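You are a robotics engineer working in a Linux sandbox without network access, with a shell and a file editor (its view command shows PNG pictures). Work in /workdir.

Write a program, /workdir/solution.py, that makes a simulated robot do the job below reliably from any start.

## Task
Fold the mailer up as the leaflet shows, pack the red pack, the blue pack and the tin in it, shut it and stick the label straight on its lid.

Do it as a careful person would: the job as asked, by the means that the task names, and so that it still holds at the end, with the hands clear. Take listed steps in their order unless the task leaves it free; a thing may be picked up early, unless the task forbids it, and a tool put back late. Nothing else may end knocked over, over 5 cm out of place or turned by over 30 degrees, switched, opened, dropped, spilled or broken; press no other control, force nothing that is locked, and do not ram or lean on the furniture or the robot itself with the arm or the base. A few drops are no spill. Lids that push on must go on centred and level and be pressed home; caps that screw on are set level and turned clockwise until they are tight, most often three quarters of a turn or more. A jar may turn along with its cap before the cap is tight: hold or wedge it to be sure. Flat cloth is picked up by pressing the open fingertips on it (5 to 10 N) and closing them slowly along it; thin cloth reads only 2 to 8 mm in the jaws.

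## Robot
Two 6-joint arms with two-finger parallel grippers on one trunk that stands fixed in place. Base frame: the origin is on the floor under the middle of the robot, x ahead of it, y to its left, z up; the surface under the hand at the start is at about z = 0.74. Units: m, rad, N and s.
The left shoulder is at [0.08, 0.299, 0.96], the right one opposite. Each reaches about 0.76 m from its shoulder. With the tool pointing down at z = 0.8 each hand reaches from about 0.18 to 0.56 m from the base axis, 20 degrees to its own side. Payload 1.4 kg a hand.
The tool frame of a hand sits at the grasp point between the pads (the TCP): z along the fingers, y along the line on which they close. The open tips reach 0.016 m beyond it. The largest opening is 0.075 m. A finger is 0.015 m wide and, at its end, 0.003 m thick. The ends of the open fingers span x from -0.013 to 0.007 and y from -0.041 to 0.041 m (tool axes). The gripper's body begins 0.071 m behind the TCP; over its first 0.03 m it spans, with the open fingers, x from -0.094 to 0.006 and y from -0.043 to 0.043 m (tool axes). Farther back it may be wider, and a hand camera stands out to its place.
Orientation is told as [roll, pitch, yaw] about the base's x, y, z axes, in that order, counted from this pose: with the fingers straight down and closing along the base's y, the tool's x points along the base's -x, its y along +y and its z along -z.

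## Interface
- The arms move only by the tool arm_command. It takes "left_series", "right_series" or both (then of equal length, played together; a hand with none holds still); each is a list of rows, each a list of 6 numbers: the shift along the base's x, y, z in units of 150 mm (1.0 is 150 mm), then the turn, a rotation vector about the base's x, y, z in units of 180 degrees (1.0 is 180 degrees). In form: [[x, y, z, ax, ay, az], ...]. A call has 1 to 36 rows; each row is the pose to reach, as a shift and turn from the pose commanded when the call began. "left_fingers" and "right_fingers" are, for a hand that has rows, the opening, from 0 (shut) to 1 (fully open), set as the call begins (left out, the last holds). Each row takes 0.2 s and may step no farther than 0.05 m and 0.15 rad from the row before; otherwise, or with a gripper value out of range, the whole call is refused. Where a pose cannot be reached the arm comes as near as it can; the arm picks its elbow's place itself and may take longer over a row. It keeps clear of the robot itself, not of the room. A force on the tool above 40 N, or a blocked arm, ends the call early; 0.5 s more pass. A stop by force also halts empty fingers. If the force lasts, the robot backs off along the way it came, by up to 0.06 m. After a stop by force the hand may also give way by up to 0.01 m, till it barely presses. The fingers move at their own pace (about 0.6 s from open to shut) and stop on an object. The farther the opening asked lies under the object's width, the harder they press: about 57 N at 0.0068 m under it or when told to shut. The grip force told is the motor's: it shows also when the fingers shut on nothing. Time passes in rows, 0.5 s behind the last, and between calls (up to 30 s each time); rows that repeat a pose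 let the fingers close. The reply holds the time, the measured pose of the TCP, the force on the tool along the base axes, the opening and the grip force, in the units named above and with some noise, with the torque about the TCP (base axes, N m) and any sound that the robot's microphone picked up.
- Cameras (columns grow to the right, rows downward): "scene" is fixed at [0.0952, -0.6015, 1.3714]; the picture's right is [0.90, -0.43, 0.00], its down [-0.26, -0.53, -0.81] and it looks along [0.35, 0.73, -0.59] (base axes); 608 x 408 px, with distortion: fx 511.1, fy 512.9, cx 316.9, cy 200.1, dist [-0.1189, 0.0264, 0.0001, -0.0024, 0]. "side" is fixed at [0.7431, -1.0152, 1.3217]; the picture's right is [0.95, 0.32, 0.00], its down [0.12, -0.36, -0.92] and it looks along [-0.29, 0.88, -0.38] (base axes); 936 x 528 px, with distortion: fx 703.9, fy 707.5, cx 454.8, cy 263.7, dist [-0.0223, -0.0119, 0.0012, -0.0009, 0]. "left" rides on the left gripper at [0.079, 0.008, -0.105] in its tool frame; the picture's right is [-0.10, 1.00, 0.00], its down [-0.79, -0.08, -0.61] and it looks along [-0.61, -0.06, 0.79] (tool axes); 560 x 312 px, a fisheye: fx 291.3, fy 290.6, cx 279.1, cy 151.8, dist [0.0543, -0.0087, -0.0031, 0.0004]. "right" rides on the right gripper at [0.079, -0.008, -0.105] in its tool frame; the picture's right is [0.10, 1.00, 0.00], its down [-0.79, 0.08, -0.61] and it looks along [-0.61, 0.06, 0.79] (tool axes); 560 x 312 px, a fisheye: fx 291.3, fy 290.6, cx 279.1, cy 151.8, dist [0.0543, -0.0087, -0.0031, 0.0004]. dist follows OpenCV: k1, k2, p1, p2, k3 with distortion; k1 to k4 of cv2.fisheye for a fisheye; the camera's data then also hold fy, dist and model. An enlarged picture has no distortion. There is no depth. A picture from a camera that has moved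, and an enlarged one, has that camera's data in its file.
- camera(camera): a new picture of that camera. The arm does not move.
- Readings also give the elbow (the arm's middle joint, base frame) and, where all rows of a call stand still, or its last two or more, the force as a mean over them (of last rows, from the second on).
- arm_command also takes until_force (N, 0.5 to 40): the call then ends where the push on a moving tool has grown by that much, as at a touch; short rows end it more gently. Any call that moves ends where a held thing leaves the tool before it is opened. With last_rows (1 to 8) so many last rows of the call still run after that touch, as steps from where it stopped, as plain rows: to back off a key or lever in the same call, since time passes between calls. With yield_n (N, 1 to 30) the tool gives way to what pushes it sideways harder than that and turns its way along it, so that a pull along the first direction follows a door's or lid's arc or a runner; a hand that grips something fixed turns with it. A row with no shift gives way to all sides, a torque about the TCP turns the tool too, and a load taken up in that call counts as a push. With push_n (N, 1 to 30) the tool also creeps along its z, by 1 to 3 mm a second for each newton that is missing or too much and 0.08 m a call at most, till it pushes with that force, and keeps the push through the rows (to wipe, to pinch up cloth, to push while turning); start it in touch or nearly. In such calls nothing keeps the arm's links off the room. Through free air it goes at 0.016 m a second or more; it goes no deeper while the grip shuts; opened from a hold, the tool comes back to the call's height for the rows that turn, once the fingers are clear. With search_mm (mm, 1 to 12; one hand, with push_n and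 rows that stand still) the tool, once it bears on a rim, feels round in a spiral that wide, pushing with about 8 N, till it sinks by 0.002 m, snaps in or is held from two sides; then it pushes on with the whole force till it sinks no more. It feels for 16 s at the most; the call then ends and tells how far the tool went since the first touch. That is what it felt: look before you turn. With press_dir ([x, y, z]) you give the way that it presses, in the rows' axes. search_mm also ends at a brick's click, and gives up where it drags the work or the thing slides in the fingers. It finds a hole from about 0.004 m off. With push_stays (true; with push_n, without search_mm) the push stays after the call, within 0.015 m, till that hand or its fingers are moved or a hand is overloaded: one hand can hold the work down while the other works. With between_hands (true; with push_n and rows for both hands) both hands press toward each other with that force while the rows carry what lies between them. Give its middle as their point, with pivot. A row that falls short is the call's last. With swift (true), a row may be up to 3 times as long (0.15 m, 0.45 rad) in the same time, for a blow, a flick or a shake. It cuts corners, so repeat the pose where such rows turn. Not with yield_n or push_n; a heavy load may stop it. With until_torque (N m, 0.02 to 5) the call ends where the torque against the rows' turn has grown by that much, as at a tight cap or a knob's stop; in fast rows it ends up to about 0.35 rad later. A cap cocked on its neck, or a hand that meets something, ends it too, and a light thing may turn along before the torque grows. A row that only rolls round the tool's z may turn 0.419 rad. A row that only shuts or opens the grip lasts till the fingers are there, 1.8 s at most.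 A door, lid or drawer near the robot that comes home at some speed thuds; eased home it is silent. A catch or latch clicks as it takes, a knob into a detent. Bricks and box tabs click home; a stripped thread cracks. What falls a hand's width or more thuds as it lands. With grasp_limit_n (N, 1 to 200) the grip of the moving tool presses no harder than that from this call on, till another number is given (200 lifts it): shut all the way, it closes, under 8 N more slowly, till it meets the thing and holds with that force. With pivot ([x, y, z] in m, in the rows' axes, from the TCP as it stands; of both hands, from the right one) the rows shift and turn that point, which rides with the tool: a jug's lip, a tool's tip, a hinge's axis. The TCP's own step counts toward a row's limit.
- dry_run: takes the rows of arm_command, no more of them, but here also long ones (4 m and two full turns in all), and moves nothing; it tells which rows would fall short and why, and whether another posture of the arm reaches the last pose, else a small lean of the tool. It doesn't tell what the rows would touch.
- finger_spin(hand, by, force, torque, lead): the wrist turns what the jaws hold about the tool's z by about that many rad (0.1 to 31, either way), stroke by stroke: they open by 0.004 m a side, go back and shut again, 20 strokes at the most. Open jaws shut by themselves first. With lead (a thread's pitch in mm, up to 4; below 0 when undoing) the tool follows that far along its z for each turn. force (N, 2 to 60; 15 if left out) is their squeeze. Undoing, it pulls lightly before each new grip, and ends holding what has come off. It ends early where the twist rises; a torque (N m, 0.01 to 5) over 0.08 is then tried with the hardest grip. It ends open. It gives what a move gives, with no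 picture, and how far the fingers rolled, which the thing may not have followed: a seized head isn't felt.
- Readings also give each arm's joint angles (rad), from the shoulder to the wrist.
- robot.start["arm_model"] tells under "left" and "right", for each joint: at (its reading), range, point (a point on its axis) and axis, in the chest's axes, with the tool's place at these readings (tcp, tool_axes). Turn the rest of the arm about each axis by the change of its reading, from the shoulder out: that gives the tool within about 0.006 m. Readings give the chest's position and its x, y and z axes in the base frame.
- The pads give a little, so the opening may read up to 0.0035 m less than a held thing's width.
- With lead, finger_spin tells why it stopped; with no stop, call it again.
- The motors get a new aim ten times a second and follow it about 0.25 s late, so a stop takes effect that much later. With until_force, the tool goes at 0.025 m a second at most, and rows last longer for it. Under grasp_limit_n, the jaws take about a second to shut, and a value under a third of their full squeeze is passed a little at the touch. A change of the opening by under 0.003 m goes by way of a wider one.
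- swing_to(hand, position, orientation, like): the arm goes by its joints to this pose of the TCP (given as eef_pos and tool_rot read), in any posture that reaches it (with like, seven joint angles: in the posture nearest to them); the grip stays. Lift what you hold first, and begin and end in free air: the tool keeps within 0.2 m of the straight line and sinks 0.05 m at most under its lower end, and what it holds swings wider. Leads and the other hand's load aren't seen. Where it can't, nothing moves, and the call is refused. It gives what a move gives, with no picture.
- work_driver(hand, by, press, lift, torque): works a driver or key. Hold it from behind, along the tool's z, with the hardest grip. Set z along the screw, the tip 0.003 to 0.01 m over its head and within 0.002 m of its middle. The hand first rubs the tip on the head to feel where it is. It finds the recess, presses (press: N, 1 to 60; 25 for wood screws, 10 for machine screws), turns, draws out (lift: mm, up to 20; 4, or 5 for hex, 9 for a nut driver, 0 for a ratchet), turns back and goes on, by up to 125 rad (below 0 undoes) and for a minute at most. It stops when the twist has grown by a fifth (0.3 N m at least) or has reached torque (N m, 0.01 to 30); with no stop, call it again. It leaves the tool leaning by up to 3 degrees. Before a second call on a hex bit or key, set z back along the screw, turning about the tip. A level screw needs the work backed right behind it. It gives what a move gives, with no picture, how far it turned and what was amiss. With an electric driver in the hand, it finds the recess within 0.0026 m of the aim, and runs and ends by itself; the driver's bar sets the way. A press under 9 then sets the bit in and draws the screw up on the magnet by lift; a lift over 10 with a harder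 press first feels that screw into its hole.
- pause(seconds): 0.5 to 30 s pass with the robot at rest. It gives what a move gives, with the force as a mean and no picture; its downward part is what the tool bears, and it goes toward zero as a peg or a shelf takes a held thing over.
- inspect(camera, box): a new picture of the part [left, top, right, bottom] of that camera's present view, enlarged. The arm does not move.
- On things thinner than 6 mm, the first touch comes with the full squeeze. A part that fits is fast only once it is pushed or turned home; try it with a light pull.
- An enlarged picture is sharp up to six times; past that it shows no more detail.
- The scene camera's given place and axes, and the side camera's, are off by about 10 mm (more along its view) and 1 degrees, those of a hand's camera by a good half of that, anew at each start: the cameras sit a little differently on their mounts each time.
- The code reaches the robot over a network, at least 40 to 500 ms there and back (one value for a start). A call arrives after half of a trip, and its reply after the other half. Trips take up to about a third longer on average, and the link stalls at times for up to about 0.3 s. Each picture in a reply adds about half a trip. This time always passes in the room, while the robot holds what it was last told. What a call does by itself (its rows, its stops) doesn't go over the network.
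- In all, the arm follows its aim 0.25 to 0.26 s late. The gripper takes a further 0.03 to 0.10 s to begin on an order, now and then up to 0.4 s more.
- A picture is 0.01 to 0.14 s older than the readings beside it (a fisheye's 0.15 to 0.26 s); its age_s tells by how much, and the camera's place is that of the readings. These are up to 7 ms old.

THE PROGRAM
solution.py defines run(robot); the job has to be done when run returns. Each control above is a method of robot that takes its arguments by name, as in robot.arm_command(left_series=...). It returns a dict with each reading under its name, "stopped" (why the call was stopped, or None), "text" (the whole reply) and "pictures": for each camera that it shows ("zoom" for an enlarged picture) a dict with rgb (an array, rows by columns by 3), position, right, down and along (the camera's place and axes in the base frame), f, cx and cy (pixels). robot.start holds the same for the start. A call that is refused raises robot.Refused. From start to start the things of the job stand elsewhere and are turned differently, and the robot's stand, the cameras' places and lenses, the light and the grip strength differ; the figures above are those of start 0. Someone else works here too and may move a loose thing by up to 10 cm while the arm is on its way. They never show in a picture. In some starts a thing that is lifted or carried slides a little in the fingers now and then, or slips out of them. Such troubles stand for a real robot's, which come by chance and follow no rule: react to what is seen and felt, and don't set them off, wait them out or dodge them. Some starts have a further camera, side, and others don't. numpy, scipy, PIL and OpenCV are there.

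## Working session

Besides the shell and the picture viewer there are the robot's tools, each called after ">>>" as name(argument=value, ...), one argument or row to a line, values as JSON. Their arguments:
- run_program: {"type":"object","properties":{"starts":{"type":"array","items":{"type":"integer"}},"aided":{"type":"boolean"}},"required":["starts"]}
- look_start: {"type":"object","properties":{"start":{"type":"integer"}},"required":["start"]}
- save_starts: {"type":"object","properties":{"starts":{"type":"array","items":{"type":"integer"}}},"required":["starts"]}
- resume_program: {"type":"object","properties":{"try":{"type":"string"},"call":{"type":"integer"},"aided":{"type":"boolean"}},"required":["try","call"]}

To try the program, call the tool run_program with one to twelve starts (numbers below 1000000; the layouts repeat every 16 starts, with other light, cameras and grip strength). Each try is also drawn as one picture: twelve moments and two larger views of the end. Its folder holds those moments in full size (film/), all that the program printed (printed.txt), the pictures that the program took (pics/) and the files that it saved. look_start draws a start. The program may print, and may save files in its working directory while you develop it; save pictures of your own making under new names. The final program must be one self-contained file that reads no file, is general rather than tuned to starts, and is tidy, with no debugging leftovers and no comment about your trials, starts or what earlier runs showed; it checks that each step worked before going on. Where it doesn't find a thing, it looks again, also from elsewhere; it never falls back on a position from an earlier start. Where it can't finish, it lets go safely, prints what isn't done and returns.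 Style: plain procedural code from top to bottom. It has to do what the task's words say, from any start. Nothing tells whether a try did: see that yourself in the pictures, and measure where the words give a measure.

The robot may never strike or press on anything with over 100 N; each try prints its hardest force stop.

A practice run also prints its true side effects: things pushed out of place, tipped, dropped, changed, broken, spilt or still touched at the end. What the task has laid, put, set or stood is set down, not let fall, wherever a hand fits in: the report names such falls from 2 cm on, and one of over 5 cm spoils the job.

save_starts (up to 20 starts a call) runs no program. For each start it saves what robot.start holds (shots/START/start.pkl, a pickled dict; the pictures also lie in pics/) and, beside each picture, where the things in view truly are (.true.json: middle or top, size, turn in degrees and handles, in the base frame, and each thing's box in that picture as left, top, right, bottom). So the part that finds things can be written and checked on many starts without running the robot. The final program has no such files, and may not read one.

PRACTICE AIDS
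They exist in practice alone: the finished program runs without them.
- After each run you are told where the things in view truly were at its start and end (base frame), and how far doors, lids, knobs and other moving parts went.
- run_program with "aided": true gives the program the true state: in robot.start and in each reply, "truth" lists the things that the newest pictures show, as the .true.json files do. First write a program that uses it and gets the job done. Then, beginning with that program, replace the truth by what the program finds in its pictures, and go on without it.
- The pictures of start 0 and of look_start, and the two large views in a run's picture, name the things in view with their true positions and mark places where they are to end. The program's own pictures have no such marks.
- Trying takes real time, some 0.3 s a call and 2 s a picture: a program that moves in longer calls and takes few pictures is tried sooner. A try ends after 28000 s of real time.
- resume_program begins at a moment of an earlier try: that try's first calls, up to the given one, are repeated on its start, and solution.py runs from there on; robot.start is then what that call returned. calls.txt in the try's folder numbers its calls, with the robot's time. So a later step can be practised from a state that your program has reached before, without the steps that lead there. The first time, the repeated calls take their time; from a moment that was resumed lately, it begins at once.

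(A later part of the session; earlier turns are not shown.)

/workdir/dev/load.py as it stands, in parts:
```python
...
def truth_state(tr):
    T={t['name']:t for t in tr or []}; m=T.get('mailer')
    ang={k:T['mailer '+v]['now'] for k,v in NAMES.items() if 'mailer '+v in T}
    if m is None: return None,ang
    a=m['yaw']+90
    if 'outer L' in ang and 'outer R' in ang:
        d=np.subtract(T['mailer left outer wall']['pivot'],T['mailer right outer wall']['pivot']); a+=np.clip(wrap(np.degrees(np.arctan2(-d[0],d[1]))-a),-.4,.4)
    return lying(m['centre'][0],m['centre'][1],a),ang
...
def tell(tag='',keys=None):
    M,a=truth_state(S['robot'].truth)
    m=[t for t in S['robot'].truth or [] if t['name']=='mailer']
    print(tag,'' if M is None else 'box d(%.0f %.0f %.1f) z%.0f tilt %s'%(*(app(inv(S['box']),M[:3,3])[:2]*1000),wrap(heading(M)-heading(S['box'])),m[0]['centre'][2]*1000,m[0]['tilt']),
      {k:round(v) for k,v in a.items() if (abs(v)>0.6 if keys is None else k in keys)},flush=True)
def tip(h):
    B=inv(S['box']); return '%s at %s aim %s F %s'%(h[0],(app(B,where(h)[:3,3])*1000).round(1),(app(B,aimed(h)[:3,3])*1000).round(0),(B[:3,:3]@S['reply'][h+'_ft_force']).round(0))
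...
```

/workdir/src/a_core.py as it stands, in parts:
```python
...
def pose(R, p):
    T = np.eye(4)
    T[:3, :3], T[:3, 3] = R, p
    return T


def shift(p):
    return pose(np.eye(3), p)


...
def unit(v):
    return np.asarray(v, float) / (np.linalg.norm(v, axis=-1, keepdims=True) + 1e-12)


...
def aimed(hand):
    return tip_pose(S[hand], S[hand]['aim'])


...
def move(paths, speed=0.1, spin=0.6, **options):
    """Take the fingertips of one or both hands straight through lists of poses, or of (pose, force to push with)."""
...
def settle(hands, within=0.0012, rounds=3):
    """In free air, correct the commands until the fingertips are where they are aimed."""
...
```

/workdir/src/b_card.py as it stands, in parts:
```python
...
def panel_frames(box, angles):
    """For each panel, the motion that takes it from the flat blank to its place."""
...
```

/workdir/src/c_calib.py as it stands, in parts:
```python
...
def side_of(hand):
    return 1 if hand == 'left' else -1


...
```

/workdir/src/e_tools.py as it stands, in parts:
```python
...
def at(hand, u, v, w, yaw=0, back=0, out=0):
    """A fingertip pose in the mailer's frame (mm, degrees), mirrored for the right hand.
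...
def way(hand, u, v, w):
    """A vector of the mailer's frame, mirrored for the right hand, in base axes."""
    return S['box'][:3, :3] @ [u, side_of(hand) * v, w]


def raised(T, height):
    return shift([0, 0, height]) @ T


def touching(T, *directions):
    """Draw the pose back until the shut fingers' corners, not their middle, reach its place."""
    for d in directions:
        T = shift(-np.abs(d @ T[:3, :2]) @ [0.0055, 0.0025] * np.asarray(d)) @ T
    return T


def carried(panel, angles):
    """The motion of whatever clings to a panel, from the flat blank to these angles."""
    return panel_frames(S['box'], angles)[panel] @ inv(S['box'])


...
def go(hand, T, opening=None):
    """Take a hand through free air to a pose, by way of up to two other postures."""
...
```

```bash
cd /workdir; cat src/d_shapes.py src/e_tools.py dev/load.py dev/opt.py; cat last
```

```text
# ---------------------------------------------------------------- clearances
# The arms are strings of balls (x, y, z, radius); things are blocks (pose, half sizes).

def beads(a, b, radius, count, end_radius=None):
    return np.linspace([*a, radius], [*b, radius if end_radius is None else end_radius], count) / 1000


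FINGER = np.concatenate([beads((4.5, 1.3, 14.7), (2.5, 3.5, -12), 1.3, 6, 3.5), beads((1.5, 4.5, -19), (-5, 11, -52), 4.5, 4, 11),
                         beads((-4, 1.3, 14.7), (-48, 4, -38), 1.3, 10, 4), beads((-58, 6, -46), (-86, 9, -58), 6, 3, 9),
                         beads((-8, 3, -4), (-35, 12, -55), 3, 5, 12)])
PALM = np.concatenate([beads((x, -27, -77), (x, 27, -77), 16, 3) for x in (-12, -45, -78)]
                      + [beads((-44, 0, -100), (-44, 0, -170), 31, 4), beads((0, 0, -122), (60, 0, -122), 9, 4),
                         beads((84, 0, -118), (84, 0, -118), 22, 1)])
PEDESTAL = (shift([0.05, 0, 0.86]), np.array([0.1, 0.45, 0.025]))
MAST = (shift([0, 0, 1.2]), np.array([0.04, 0.04, 0.35]))


def arm_balls(hand, q, opening):
    """Balls that cover the fingers, the hand and the arm at joint readings (..., 6)."""
    arm = S[hand]
    T, axes, p = chain(arm, q + arm['offset'] + arm['sag'] * gravity_load(arm, q))
    finger = FINGER + [0, opening / 2, 0, 0]
    local = np.concatenate([finger, finger * [1, -1, 1, 1], PALM * [1, 1 + 11 * opening, 1, 1], arm['load']])
    middles = [local[:, :3] @ np.swapaxes(T[..., :3, :3], -1, -2) + T[..., None, :3, 3]]
    forearm = p[..., 3, :] - p[..., 2, :]
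    knee = p[..., 2, :] + 0.057 * forearm + 0.231 * np.cross(forearm, axes[..., 2, :])
    radii = [local[:, 3]]
    for a, b, radius, count in ((p[..., 4, :] - 0.01 * axes[..., 4, :], p[..., 4, :] - 0.03 * axes[..., 4, :], 0.034, 2),
                                (p[..., 3, :], knee, 0.034, 8), (p[..., 2, :], p[..., 1, :], 0.04, 7)):
        middles.append(np.linspace(a, b, count, axis=-2))
        radii.append([radius] * count)
    return app(arm['base'], np.concatenate(middles, -2)), np.concatenate(radii)


def block_gap(balls, block):
    beyond = np.abs(app(inv(block[0]), balls[0])) - block[1]
    return (np.linalg.norm(np.maximum(beyond, 0), axis=-1) + np.minimum(beyond.max(-1), 0) - balls[1]).min(-1)


def ball_gap(a, b):
    square = (a[0] ** 2).sum(-1)[..., None] + (b[0] ** 2).sum(-1)[..., None, :] - 2 * a[0] @ np.swapaxes(b[0], -1, -2)
    return (np.sqrt(np.maximum(square, 0)) - a[1][:, None] - b[1]).min((-1, -2))


def panel_gaps(balls, name, frame):
    """Each ball's distance from a panel."""
    local, outline = app(inv(frame), balls[0]), cv2.convexHull(np.float32(PANELS[name][3]))[:, 0] / 1000
    normals = unit((np.roll(outline, -1, 0) - outline)[:, ::-1] * [1, -1])
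    beside, above = (local[..., :2] @ normals.T - (outline * normals).sum(1)).max(-1), np.abs(local[..., 2]) - HALF
    return np.hypot(np.maximum(beside, 0), np.maximum(above, 0)) - balls[1]


def clearances(hand, q, opening, angles):
    """The arm's distances from the mailer, the table, other things and the robot itself, at joint readings (..., 6)."""
    balls, partner = arm_balls(hand, q, opening), S[other(hand)]
    frames = panel_frames(S['box'], angles)
    near = (balls[0][..., :-10, :], balls[1][:-10])
    return dict(mailer=np.min([panel_gaps(near, name, frames[name]).min(-1) for name in PANELS], 0),
                table=(near[0][..., 2] - near[1]).min(-1) - TABLE,
                things=np.min([block_gap(near, block) for block in [MAST, *S['things'].values()]], 0),
                pedestal=block_gap(near, PEDESTAL) - 0.01,
                partner=ball_gap(balls, arm_balls(other(hand), partner['aim'], partner['opening'])) - 0.015)
# ---------------------------------------------------------------- getting about

def at(hand, u, v, w, yaw=0, back=0, out=0):
    """A fingertip pose in the mailer's frame (mm, degrees), mirrored for the right hand.

    With all angles zero the fingers point down and close along v, with the camera toward -u.
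    After the yaw the wrist leans toward the lid by 'back' and to the hand's own side by 'out'."""
    s = side_of(hand)
    return S['box'] @ pose(rx(-s * out) @ ry(back) @ rz(s * yaw) @ DOWN, np.array([u, s * v, w]) / 1000)


def way(hand, u, v, w):
    """A vector of the mailer's frame, mirrored for the right hand, in base axes."""
    return S['box'][:3, :3] @ [u, side_of(hand) * v, w]


def raised(T, height):
    return shift([0, 0, height]) @ T


def touching(T, *directions):
    """Draw the pose back until the shut fingers' corners, not their middle, reach its place."""
    for d in directions:
        T = shift(-np.abs(d @ T[:3, :2]) @ [0.0055, 0.0025] * np.asarray(d)) @ T
    return T


def carried(panel, angles):
    """The motion of whatever clings to a panel, from the flat blank to these angles."""
    return panel_frames(S['box'], angles)[panel] @ inv(S['box'])


def least_clearance(hand, q):
    return np.min(list(clearances(hand, q, S[hand]['opening'], S['angles']).values()), 0)


def joint_track(postures, step):
    lengths = np.r_[0, np.cumsum(np.abs(np.diff(postures, axis=0) * [1.5, 1.5, 1.2, 1, 1, 0.7]).max(1) + 1e-9)]
    marks = lengths[-1] * (1 - np.cos(np.linspace(0.6, np.pi - 0.3, 3 + int(lengths[-1] / step)))) / 2
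    marks = (marks - marks[0]) / (marks[-1] - marks[0]) * lengths[-1]
    return np.array([np.interp(marks, lengths, column) for column in np.transpose(postures)]).T


def go(hand, T, opening=None):
    """Take a hand through free air to a pose, by way of up to two other postures."""
    arm, rng = S[hand], np.random.default_rng(0)
    arm['opening'] = arm['opening'] if opening is None else opening
    goal, room = solve(hand, T)
    if room < -0.08:
        raise Trouble(f'the {hand} hand cannot reach {T[:3, 3].round(3)}')
    ends = np.array([arm['aim'], goal])
    end_gaps, end_places = least_clearance(hand, ends) - 0.002, tip_pose(arm, ends)[:, :3, 3]

    def spare(postures):
        track = joint_track(postures, 0.07)
        away = np.linalg.norm(tip_pose(arm, track)[:, None, :3, 3] - end_places, axis=2)
        return (least_clearance(hand, track) - np.minimum(0.02, (end_gaps + 0.12 * away).min(1))).min()
    routes, best = [ends], (-np.inf, ends)
    for spread in (0.04, 0.08, 0.12, 0.17):
        offsets = spread * np.r_[[[0, 0, 1]], rng.uniform([-1, -0.3, 0.2], [0.4, 1, 1.2], (5, 3))] * [1, side_of(hand), 1]
        stops, room = solve(hand, [[shift(o) @ end for end in (aimed(hand), T)] for o in offsets], ends)
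        for pair, fine in zip(stops, room > 0):
            routes += [[ends[0], *pair[use], ends[1]] for use in ([0], [1], [0, 1]) if fine[use].all()]
    for route in routes:
        best = max(best, (spare(route), route), key=lambda entry: entry[0])
        if best[0] > 0:
            break
    print('   go', hand, len(best[1]), round(best[0] * 1000)) if best[0] < 0 else None  #DEV
    if best[0] < -0.018:
        raise Trouble(f'the {hand} hand has no free way to {T[:3, 3].round(3)}')
    follow({hand: joint_track(best[1], 0.16)[1:]})
import glob,pickle,time,json,os,sys
for _f in sorted(glob.glob('/workdir/src/[a-z]_*.py')): exec(compile(open(_f).read(),_f,'exec'))
np.set_printoptions(precision=2,suppress=True,linewidth=170)
def save(f,a): cv2.imwrite(f,np.ascontiguousarray(a[...,::-1]) if a.ndim==3 else a)
def tile(ims,n):
    h=max(i.shape[0] for i in ims);w=max(i.shape[1] for i in ims)
    W=np.zeros((h*((len(ims)+n-1)//n),w*n,3),np.uint8)
    for k,i in enumerate(ims): W[k//n*h:k//n*h+i.shape[0],k%n*w:k%n*w+i.shape[1]]=i if i.ndim==3 else i[...,None]
    return W
NAMES={'front':'front wall','back':'back wall','lid':'lid','tuck':'tuck flap'}
for _n,_s in(('L','left'),('R','right')):
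    for _k,_l in(('front ear','front ear'),('back ear','back ear'),('outer','outer wall'),('top','wall top'),('inner','inner wall'),('wing','lid wing')): NAMES[_k+' '+_n]=_s+' '+_l
def truth_state(tr):
    T={t['name']:t for t in tr or []}; m=T.get('mailer')
    ang={k:T['mailer '+v]['now'] for k,v in NAMES.items() if 'mailer '+v in T}
    if m is None: return None,ang
    a=m['yaw']+90
    if 'outer L' in ang and 'outer R' in ang:
        d=np.subtract(T['mailer left outer wall']['pivot'],T['mailer right outer wall']['pivot']); a+=np.clip(wrap(np.degrees(np.arctan2(-d[0],d[1]))-a),-.4,.4)
    return lying(m['centre'][0],m['centre'][1],a),ang
def shot(i):
    T={}
    for f in glob.glob(f'/workdir/shots/{i}/pics/*.true.json'): T.update({t['name']:t for t in json.load(open(f))['things']})
    return pickle.load(open(f'/workdir/shots/{i}/start.pkl','rb')),T
def draw(p,box,ang,C=None,col=(0,255,0),img=None):
    im=p['rgb'].copy() if img is None else img; F=panel_frames(box,ang)
    for i,n in enumerate(PANELS):
        uv=project(p,app(F[n],RIM[RIM_PANEL==i]),C); uv=np.int32(uv[in_view(p,uv,0)]+.5); im[uv[:,1],uv[:,0]]=col
    return im
class Counter:
    def __init__(s,robot,n=0,start=None): s.r=robot;s.n=n;s.start=start or robot.start;s.Refused=robot.Refused;s.truth=robot.start.get('truth')
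    def __getattr__(s,k):
        def f(**kw):
            s.n+=1; r=getattr(s.r,k)(**kw); s.truth=r.get('truth') or s.truth
            ex={a:b for a,b in r.items() if not a.startswith(('left_','right_','chest','left joints','right joints')) and a not in('text','time','truth','pictures','taken') and b}
            if ex and k!='inspect': print('   [call %d]'%s.n,ex)
            return r
        return f
LOG=[];T0=time.time()
def mark(name):
    d={k:v for k,v in S.items() if k!='robot'}; pickle.dump((d,S['robot'].n,S['robot'].start),open(f'state_{name}.pkl','wb'))
    print(f"MARK {name} call {S['robot'].n} t={S['reply']['time']} real={time.time()-T0:.0f}",flush=True)
class Fake:
    start={};Refused=Exception
def restore(robot,run,name):
    d,n,start=pickle.load(open(glob.glob(f'/workdir/runs/{run}*/state_{name}.pkl')[0],'rb')); S.clear();S.update(d); S['robot']=Counter(robot or Fake,n,start)
    for h in HANDS: S[h].setdefault('push',np.zeros(3));S[h].setdefault('load',np.zeros((0,4)))
    S.setdefault('things',{});S.setdefault('sounds',[])
def tell(tag='',keys=None):
    M,a=truth_state(S['robot'].truth)
    m=[t for t in S['robot'].truth or [] if t['name']=='mailer']
    print(tag,'' if M is None else 'box d(%.0f %.0f %.1f) z%.0f tilt %s'%(*(app(inv(S['box']),M[:3,3])[:2]*1000),wrap(heading(M)-heading(S['box'])),m[0]['centre'][2]*1000,m[0]['tilt']),
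      {k:round(v) for k,v in a.items() if (abs(v)>0.6 if keys is None else k in keys)},flush=True)
def tip(h):
    B=inv(S['box']); return '%s at %s aim %s F %s'%(h[0],(app(B,where(h)[:3,3])*1000).round(1),(app(B,aimed(h)[:3,3])*1000).round(0),(B[:3,:3]@S['reply'][h+'_ft_force']).round(0))
FILM=[]
def snap(at=(0,0,30),rad=0.13,cam='scene',tag=''):
    p=dict(S['robot'].start['pictures'][cam]);p['pose']=camera_pose(p);P=app(S['box'],np.array(at)/1000)
    c=project(p,P); s=rad*p['f']/app(inv(p['pose']),P)[2]; H,W=p['rgb'].shape[:2]
    im=S['robot'].inspect(camera=cam,box=[int(max(0,c[0]-s)),int(max(0,c[1]-s)),int(min(W,c[0]+s)),int(min(H,c[1]+s))])['pictures']['zoom']['rgb']
    film(im,tag)
def film(im,tag=''):
    im=cv2.resize(im,(600,int(600*im.shape[0]/im.shape[1])),interpolation=cv2.INTER_AREA); cv2.putText(im,f'{len(FILM)} {tag}',(4,18),0,0.6,(255,0,0),2); FILM.append(im)
    k=(len(FILM)-1)//12; save(f'/workdir/tmp/film{k}.jpg',tile(FILM[12*k:],3))
def true_box():
    """dev: follow the box by truth, keeping the calibration's gauge"""
    M,a=truth_state(S['robot'].truth)
    if M is None: print('no truth');return
    if 'gauge' not in S: S['gauge']=S['box']@inv(M)
    S['box']=S['gauge']@M
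import threading
def watchdog(seconds):
    def bark(): print('WATCHDOG',flush=True); os._exit(3)
    t=threading.Timer(seconds,bark); t.daemon=True; t.start()
watchdog(globals().get('LIMIT',600))
LIMIT=500
exec(open('/workdir/dev/load.py').read())
class R0: start=shot(12)[0]
begin(R0)
BOXES=[(.35,.0,0),(.36,.12,-12),(.36,-.1,12),(.43,.1,10),(.43,-.08,-12),(.38,.05,15),(.38,0,-15)]
def optimise(states,holder,grid,hand='left',skip=()):
    """states: list of (angles,(u,v,w),push dir). Returns best orientation chain."""
    G=np.array([(y,a,b) for y in grid[0] for a in grid[1] for b in grid[2]]);costs=[];infos=[]
    for ang,p,d in states:
        S['box']=lying(*BOXES[0]);T=np.array([touching(at(hand,*p,*g),way(hand,*d)) for g in G]);L=inv(S['box'])@T
        loc=np.concatenate([FINGER,FINGER*[1,-1,1,1],PALM]);c=(loc[:,:3]-TIP)@np.swapaxes(T[:,:3,:3],1,2)+T[:,None,:3,3]
        F=panel_frames(S['box'],ang);dist=np.maximum(.016-loc[:,2],0)
        g=np.min([panel_gaps((c,loc[:,3]),n,F[n]) for n in PANELS]+[c[...,2]-loc[:,3]-TABLE-.025*(dist>.1)],0)
        m=(g/np.minimum(.016,.17*dist))[:,dist>.01].min(1)
        ok=np.nonzero(m>min(.3,m.max()-.3))[0];room=np.full(len(G),-1.);oth=room.copy();rs=[];os_=[]
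        for b in BOXES:
            S['box']=lying(*b);S[other(hand)]['opening']=0;S[other(hand)]['aim']=solve(other(hand),at(other(hand),*holder))[0]
            q,r=solve(hand,S['box']@L[ok]);rs.append(r);cl=clearances(hand,q,0,ang);bl=arm_balls(hand,q,0);F=panel_frames(S['box'],ang)
            wr=np.min([panel_gaps((bl[0][:,-17:-10],bl[1][-17:-10]),n,F[n]).min(1) for n in PANELS],0)
            os_.append(np.min([cl['pedestal']+.008,cl['partner']+.008,wr],0))
        room[ok]=np.min(rs,0);oth[ok]=np.min(os_,0)
        costs.append(20*np.maximum(1-m,0)**2+20*np.maximum(1-room/.15,0)**2*.3+10*np.maximum(1-oth/.016,0)**2);infos.append(np.c_[m,room,oth*1000])
    Rm=L[:,:3,:3].reshape(-1,9);D=np.arccos(np.clip((Rm@Rm.T-1)/2,-1,1))**2*3
    tot=costs[0];back=[]
    for c in costs[1:]: A=tot[:,None]+D;back.append(A.argmin(0));tot=A.min(0)+c
    k=[tot.argmin()]
    for b in back[::-1]: k.insert(0,b[k[0]])
    for i,j in enumerate(k): print(np.round(states[i][1]),G[j],infos[i][j])
def survey(hand,p,ang,op=0,holder=None):
    out=[]
    for b in BOXES:
        S['box']=lying(*b);o=other(hand);S[o]['opening']=0;S[o]['aim']=solve(o,at(o,*holder))[0] if holder else parked(o)
        q,r=solve(hand,at(hand,*p));cl=clearances(hand,q,op,ang);bl=arm_balls(hand,q,op);F=panel_frames(S['box'],ang)
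        g={n:panel_gaps(bl,n,F[n]).min() for n in PANELS if n!='floor'}
        out.append([r,min(g.values())*1000,cl['pedestal']*1000,cl['partner']*1000])
    return np.min(out,0)
#!/bin/bash
d=$(ls -d /workdir/runs/*/ | tail -1); echo $d; cut -c1-${2:-220} $d/printed.txt | head -${1:-60}
```

```bash
cd /workdir; cat tmp/t.py; ls runs/022_start12 runs/021_start12; cat solution.py | head -50
```

```text
exec(open('/workdir/solution.py').read())
s,T=shot(12)
class R:
    start=s;n=0
    def dry_run(**k):
        R.n+=1;print(R.n,round(time.time()-T0),end='; ',flush=True);return {'text':''}
run(R)
runs/021_start12:
calls.txt
film
film.png
pics
printed.txt
solution.py
state_ear.pkl

runs/022_start12:
calls.txt
film
film.png
pics
printed.txt
solution.py
state_set.pkl
LIMIT=120
exec(open('/workdir/dev/load.py').read())
import re
def run(robot):
    begin(robot);rng=np.random.default_rng(1);D=[]
    def rp(h,lo,hi):
        s=side_of(h)
        for _ in range(200):
            T=pose(rz(-s*rng.uniform(-30,120))@ry(rng.uniform(-50,25))@rx(rng.uniform(-50,50))@DOWN,rng.uniform(lo,hi)*[1,s,1])
            if solve(h,T)[1]>.05: break
        return T
    n=0
    for _ in range(600):
        if n>=70: break
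        if n<40:
            A={h:rp(h,[.3,.15,.8],[.45,.2,.9]) for h in HANDS};B={h:shift([0,-.17*side_of(h),0])@A[h] for h in HANDS}
        else:
            A={'left':rp('left',[.32,-.1,.76],[.38,.1,.85])};B={'left':shift([-.2,0,0])@A['left']}
        R={h:np.array([blend(A[h],B[h],t) for t in np.linspace(0,1,35)]) for h in A}
        Q={h:solve(h,R[h]) for h in A};bl={h:arm_balls(h,Q[h][0],.075) for h in A}
        g=ball_gap(bl['left'],bl['right']) if n<40 else block_gap(bl['left'],PEDESTAL)
        if g[0]<(.05 if n<40 else .028) or g.min()>-.005: continue
        k=np.argmax(g<-.005)
        if min(Q[h][1][:k].min() for h in A)<0.02: continue
        n+=1
        r=robot.dry_run(**{h+'_series':(between(S[h]['sent'],R[h]@inv(S[h]['tip']))/([.15]*3+[np.pi]*3)).tolist() for h in A})
        if n in(1,50):print(r['text'][:900])
        D.append((n,Q,g,r['text']))
    pickle.dump(D,open('/workdir/tmp/dry.pkl','wb'))
```

View /workdir/start0/pics/000_scene.png

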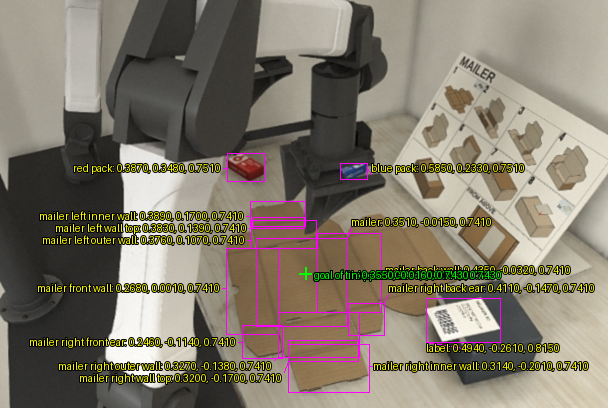

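View /workdir/tmp/plans.jpg

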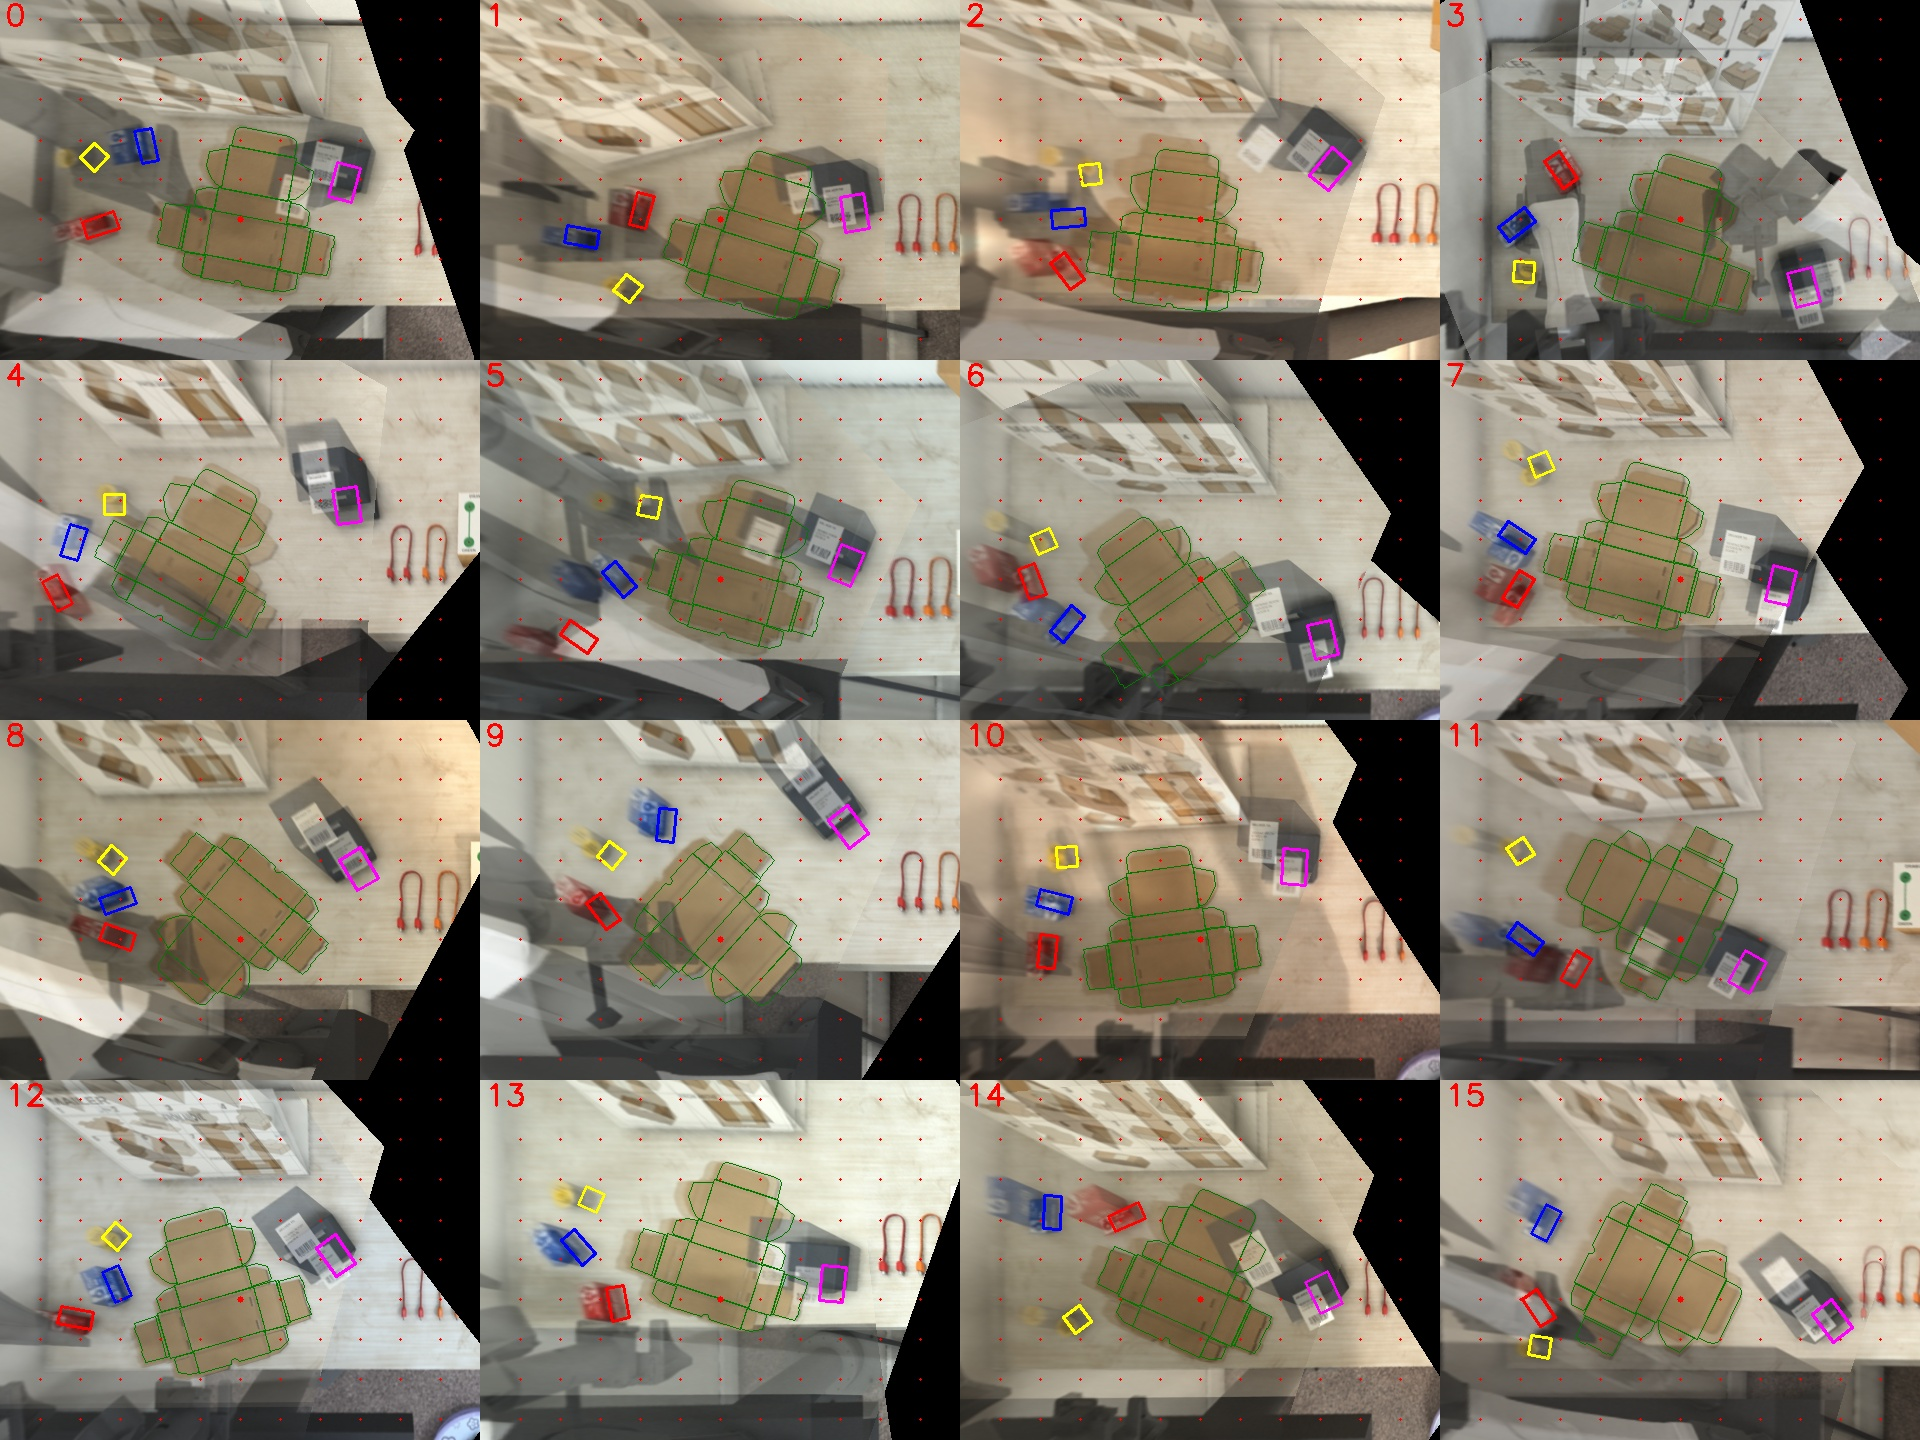

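```bash
cd /workdir; cat runs/021_start12/solution.py; cat runs/021_start12/printed.txt | cut -c1-170 | head -40; echo ------; cat runs/020_start12/solution.py;  cat runs/020_start12/printed.txt | cut -c1-170 | head -30
```

```text
exec(open('/workdir/dev/load.py').read())
def run(robot):
    restore(robot,'007_start12','cal')
    S['left']['opening']=S['right']['opening']=0
    look('scene');true_box()
    move({'right':[at(45,-40,60,70,25),at(45,-40,10,70,25)],'left':[at(78,160,80)]},speed=0.2);move({'right':[at(45,-40,0,70,25),pushing(at(45,-40,1.5,70,25),0,3,-14)]},speed=0.03);tell(tip('right'))
    K=['back','back ear L']
    P=lambda v,w,r=0,u=78: at(u,v,w,0,0,-r)@shift([0,.0025,0])
    def A(a,r,roll,Fr=0,Ft=0):
        c,s=np.cos(np.radians(a)),np.sin(np.radians(a))
        return pushing(P(92.5+r*c+1.5*s,r*s-1.5*c,roll),0,-Fr*c-Ft*s,-Fr*s+Ft*c)
    try:
        move({'left':[P(152,50),P(152,6)]},speed=0.2,spin=0.7);settle(['left'])
        move({'left':[P(152,-2)]},speed=0.03);look('left');tell(tip('left'),K)
        move({'left':[A(0,51,0,4,-.5),A(0,51,0,8,-5)]},speed=0.04);tell(tip('left'),K)
        move({'left':[A(*a) for a in((5,51,-4,9,1),(15,51,-12,9,1.5),(38,51,-22,9,1.5))]},speed=0.04);tell(tip('left'),K)
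        move({'left':[A(33,60,-20),P(152,6,30),P(150,1,30)]});tell('rel'+tip('left'),K);mark('ear')
        if truth_state(S['robot'].truth)[1]['back ear L']<4:return
        for top in (45,60,75,90,110,130,150):
            move({'left':[A(2,42,30)]+[A(a,42,30,0,1.5) for a in np.linspace(10,top,6)]});tell(tip('left'),K)
            move({'left':[A(a,42,30) for a in np.linspace(top,2,6)]});tell('rel',K)
        for i in range(3): S['reply']=S['robot'].pause(seconds=5);tell('wait',K)
        film(look('left')['rgb'])
    except Trouble as e: print(e)
r at [ 42.5 -41.1   3.8] aim [ 45. -40.   1.] F [-1. -6. 21.] box d(-2 3 0.7) z741 tilt 0 {}
l at [ 78.2 154.9  -0.6] aim [ 78. 154.  -2.] F [0. 1. 4.] box d(-2 3 0.7) z741 tilt 0 {'back': 0, 'back ear L': 0}
l at [ 75.8 145.5   0.8] aim [ 78. 146.  -2.] F [ 0. 10.  7.] box d(-2 3 0.7) z741 tilt 0 {'back': 0, 'back ear L': 0}
l at [ 73.3 113.3  29.9] aim [ 78. 136.  31.] F [-2.  2.  1.] box d(-2 3 0.7) z741 tilt 0 {'back': 0, 'back ear L': 14}
rell at [ 77.6 151.4   0.6] aim [ 78. 152.  -0.] F [0. 2. 3.] box d(-2 3 0.7) z741 tilt 0 {'back': 0, 'back ear L': 14}
MARK ear call 64 t=114.8 real=49
l at [ 78.5 124.1  30. ] aim [ 78. 125.  27.] F [0. 3. 1.] box d(-2 3 0.7) z741 tilt 0 {'back': 0, 'back ear L': 50}
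rel box d(-2 3 0.7) z741 tilt 0 {'back': 0, 'back ear L': 17}
l at [ 77.8 114.4  35.7] aim [ 78. 117.  34.] F [ 1.  1. -2.] box d(-2 3 0.6) z741 tilt 0 {'back': 0, 'back ear L': 63}
rel box d(-2 3 0.6) z741 tilt 0 {'back': 0, 'back ear L': 30}
l at [ 77.  104.   40.7] aim [ 78. 107.  39.] F [-0.  0. -2.] box d(-1 4 0.6) z741 tilt 0 {'back': 0, 'back ear L': 77}
rel box d(-1 4 0.7) z741 tilt 0 {'back': 0, 'back ear L': 38}
l at [77.2 91.7 45. ] aim [78. 96. 41.] F [-3.  2.  0.] box d(-1 4 0.7) z741 tilt 0 {'back': 0, 'back ear L': 95}
rel box d(-1 4 0.7) z741 tilt 0 {'back': 0, 'back ear L': 47}
l at [79.4 77.2 39.3] aim [78. 82. 39.] F [-1.  2.  1.] box d(-1 4 0.7) z741 tilt 0 {'back': 0, 'back ear L': 115}
rel box d(-1 4 0.7) z741 tilt 0 {'back': 0, 'back ear L': 58}
l at [77.8 67.3 33.5] aim [78. 69. 32.] F [-2.  2.  0.] box d(-1 4 0.7) z741 tilt 0 {'back': 0, 'back ear L': 130}
rel box d(-1 4 0.7) z741 tilt 0 {'back': 0, 'back ear L': 67}
l at [76.9 57.2 20.2] aim [78. 59. 21.] F [-3.  1.  2.] box d(-1 4 0.7) z741 tilt 0 {'back': 0, 'back ear L': 154}
rel box d(-1 4 0.7) z741 tilt 0 {'back': 0, 'back ear L': 80}
wait box d(-1 4 0.7) z741 tilt 0 {'back': 0, 'back ear L': 80}
wait box d(-1 4 0.7) z741 tilt 0 {'back': 0, 'back ear L': 80}
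wait box d(-1 4 0.7) z741 tilt 0 {'back': 0, 'back ear L': 80}
------
exec(open('/workdir/dev/load.py').read())
def run(robot):
    restore(robot,'007_start12','cal')
    S['left']['opening']=S['right']['opening']=0
    look('scene');true_box()
    move({'right':[at(45,-40,60,70,25),at(45,-40,10,70,25)],'left':[at(78,160,80)]},speed=0.2);move({'right':[at(45,-40,0,70,25),pushing(at(45,-40,1.5,70,25),0,3,-18)]},speed=0.03);tell(tip('right'))
    K=['back','back ear L']
    P=lambda v,w,r=0,u=78: at(u,v,w,0,0,-r)@shift([0,.0025,0])
    def A(a,r,roll,Fr=0,Ft=0):
        c,s=np.cos(np.radians(a)),np.sin(np.radians(a))
        return pushing(P(92.5+r*c+1.5*s,r*s-1.5*c,roll),0,-Fr*c-Ft*s,-Fr*s+Ft*c)
    try:
        move({'left':[P(152,50),P(152,6)]},speed=0.2,spin=0.7);settle(['left'])
        move({'left':[P(152,-2)]},speed=0.03);look('left');tell(tip('left'),K)
        move({'left':[A(0,51,0,4,-.5),A(0,51,0,8,-5)]},speed=0.04);tell(tip('left'),K)
        move({'left':[A(*a) for a in((5,51,3,9,1),(15,51,12,9,1.5),(32,51,30,9,1.5))]},speed=0.04);tell(tip('left'),K)
        move({'left':[A(25,62,30),P(152,4,30),P(150,0,30)]});tell('rel'+tip('left'),K);mark('ear')
        for top in (45,60,75,90,110,130,150):
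            move({'left':[A(2,42,30)]+[A(a,42,30,0,1.5) for a in np.linspace(10,top,6)]});tell(tip('left'),K)
            move({'left':[A(a,42,30) for a in np.linspace(top,2,6)]});tell('rel',K)
        for i in range(3): S['reply']=S['robot'].pause(seconds=5);tell('wait',K)
        film(look('left')['rgb'])
    except Trouble as e: print(e)
r at [ 42.2 -40.3   3.2] aim [ 45. -40.   1.] F [-2. -6. 25.] box d(-2 3 0.7) z741 tilt 0 {}
l at [ 77.5 154.6  -0.9] aim [ 78. 154.  -2.] F [0. 0. 3.] box d(-2 3 0.7) z741 tilt 0 {'back': 0, 'back ear L': 0}
l at [ 74.9 145.2   0.1] aim [ 78. 146.  -2.] F [0. 9. 5.] box d(-2 3 0.7) z741 tilt 0 {'back': 0, 'back ear L': 0}
l at [ 68.8 112.   30.5] aim [ 78. 139.  24.] F [ 2.  0. -1.] box d(-2 3 0.7) z741 tilt 0 {'back': 0, 'back ear L': 0}
rell at [ 73.3 150.8   0.6] aim [ 78. 152.  -1.] F [-1.  1.  4.] box d(-2 3 0.7) z741 tilt 0 {'back': 0, 'back ear L': 0}
MARK ear call 62 t=111.5 real=41
l at [ 80.8 119.5  30.4] aim [ 78. 125.  27.] F [ 0. -0. -1.] box d(-2 3 0.7) z741 tilt 0 {'back': 0, 'back ear L': 1}
rel box d(-2 3 0.7) z741 tilt 0 {'back': 0, 'back ear L': 0}
l at [ 77.3 108.4  39.7] aim [ 78. 117.  34.] F [-0.  0.  0.] box d(-2 3 0.7) z741 tilt 0 {'back': 0, 'back ear L': 0}
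rel box d(-2 3 0.7) z741 tilt 0 {'back': 0, 'back ear L': 0}
l at [ 76.3 100.9  43.5] aim [ 78. 107.  39.] F [-0.  1. -1.] box d(-2 3 0.6) z741 tilt 0 {'back': 0, 'back ear L': 0}
rel box d(-2 3 0.6) z741 tilt 0 {'back': 0, 'back ear L': 0}
l at [75.9 89.3 44.8] aim [78. 96. 41.] F [-2.  1.  1.] box d(-2 3 0.6) z741 tilt 0 {'back': 0, 'back ear L': 0}
rel box d(-1 4 0.6) z741 tilt 0 {'back': 0, 'back ear L': 0}
l at [76.5 75.1 42.3] aim [78. 82. 39.] F [-2.  1.  1.] box d(-1 4 0.6) z741 tilt 0 {'back': 0, 'back ear L': 0}
rel box d(-1 4 0.7) z741 tilt 0 {'back': 0, 'back ear L': 0}
l at [77.  64.1 30.5] aim [78. 69. 32.] F [-2.  1.  1.] box d(-1 4 0.7) z741 tilt 0 {'back': 0, 'back ear L': 0}
rel box d(-1 4 0.7) z741 tilt 0 {'back': 0, 'back ear L': 0}
l at [74.4 59.3 18.2] aim [78. 59. 21.] F [-2.  1.  1.] box d(-1 4 0.7) z741 tilt 0 {'back': 0, 'back ear L': 0}
rel box d(-1 4 0.7) z741 tilt 0 {'back': 0, 'back ear L': 0}
wait box d(-1 4 0.7) z741 tilt 0 {'back': 0, 'back ear L': 0}
wait box d(-1 4 0.7) z741 tilt 0 {'back': 0, 'back ear L': 0}
wait box d(-1 4 0.7) z741 tilt 0 {'back': 0, 'back ear L': 0}
```

```bash
cd /workdir; python3 - <<'E'
import json,glob
T={}
for f in glob.glob('shots/12/pics/*.true.json'): T.update({t['name']:t for t in json.load(open(f))['things']})
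for k,v in T.items():
    if 'wall' not in k and 'ear' not in k: print(v)
E
cat >> src/e_tools.py <<'E'


def hold(hand, T, force=14, brace=(0, 0), opening=0):
    """Pin the mailer to the table with a hand's fingertips."""
    T = touching(T, [0, 0, -1])
    go(hand, raised(T, 0.008), opening)
    settle([hand], 0.002, 1)
    move({hand: [raised(T, -0.001), (T, way(hand, *brace, -force))]}, speed=0.03)


def let_go(hand):
    T = aimed(hand)
    move({hand: [T, raised(T, 0.012)]}, speed=0.05)


def against(hand, panel, angles, spot, lean, force=0, face=-1):
    """The fingertips on a panel's outer face (or its inner one) at a spot of the flat blank, and the force on it."""
    frame, T = panel_frames(S['box'], {**S['angles'], **angles})[panel], at(hand, 0, 0, 0, *lean)
    T[:3, 3] = app(frame, [spot[0] / 1000, side_of(hand) * spot[1] / 1000, face * HALF])
    T = touching(T, -face * frame[:3, 2])
    lowest = 2 * T[2, 3] - touching(T, [0, 0, -1])[2, 3]
    return raised(T, max(0, TABLE - lowest)), -face * force * frame[:3, 2]


def pry(hand, crease, T, inward, push, lift, angles, roll=1.0):
    """Raise a flap that lies flat, by the friction of a finger's side on its edge."""
    T, up = touching(T, inward, [0, 0, -1]), np.array([0, 0, 1.0])
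    outside = shift(-0.008 * inward) @ T
    go(hand, raised(outside, 0.008), 0)
    settle([hand])
    move({hand: [raised(outside, -0.001)]}, speed=0.03)
    move({hand: [(T, 3.5 * unit(push) - 0.7 * up), (T, 0.9 * push - 0.5 * np.linalg.norm(push) * up)]}, speed=0.04)
    tell('  engaged ' + tip(hand), [crease])  #DEV
    path = []
    for angle in angles:
        M = carried(crease, {crease: angle})
        path.append((pose(carried(crease, {crease: roll * angle})[:3, :3] @ T[:3, :3], app(M, T[:3, 3])),
                     M[:3, :3] @ (push + lift * up)))
    move({hand: path}, speed=0.05, spin=0.4, wait=4)
    tell('  lifted ' + tip(hand), [crease])  #DEV
    move({hand: [shift(-0.012 * M[:3, :3] @ inward) @ path[-1][0]]})
E
cat >> dev/load.py <<'E'
def true_things(tr):
    for t in tr or []:
        if t['name'] in('red pack','blue pack','tin'): S['things'][t['name']]=(pose(rz(t['yaw']),t['centre']),np.array(t['size'])/2)
        if 'feeder' in t['name']: S['things']['feeder']=(pose(rz(t['yaw']),t['centre']),np.array(t['size'])/2)
def true_angles():
    S['angles'].update(truth_state(S['robot'].truth)[1])
E
```

```text
{'name': 'mailer', 'centre': [0.352, 0.043, 0.741], 'size': [0.191, 0.113, 0.003], 'yaw': -74.0, 'tilt': 0, 'foot_top_z': [0.74, 0.743], 'box': [52, -7, 202, 118]}
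{'name': 'red pack', 'centre': [0.355, 0.411, 0.751], 'size': [0.082, 0.043, 0.023], 'yaw': -101.0, 'tilt': 0, 'foot_top_z': [0.74, 0.763], 'box': [354, 24, 426, 73]}
{'name': 'mailer inside', 'top': [0.356, 0.044, 0.743], 'size': [0.147, 0.086], 'yaw': -74.0}
{'name': 'blue pack', 'centre': [0.44, 0.308, 0.751], 'size': [0.082, 0.043, 0.023], 'yaw': 23.0, 'tilt': 0, 'foot_top_z': [0.74, 0.763], 'box': [287, 73, 337, 135]}
{'name': 'tin', 'centre': [0.558, 0.309, 0.75], 'size': [0.05, 0.05, 0.021], 'yaw': 139.0, 'tilt': 0, 'foot_top_z': [0.74, 0.761], 'box': [296, 149, 326, 179]}
{'name': 'label', 'centre': [0.511, -0.24, 0.815], 'size': [0.06, 0.088, 0.0], 'yaw': -55.0, 'tilt': 0, 'foot_top_z': [0.814, 0.816], 'box': [-4, 161, 39, 202]}
```

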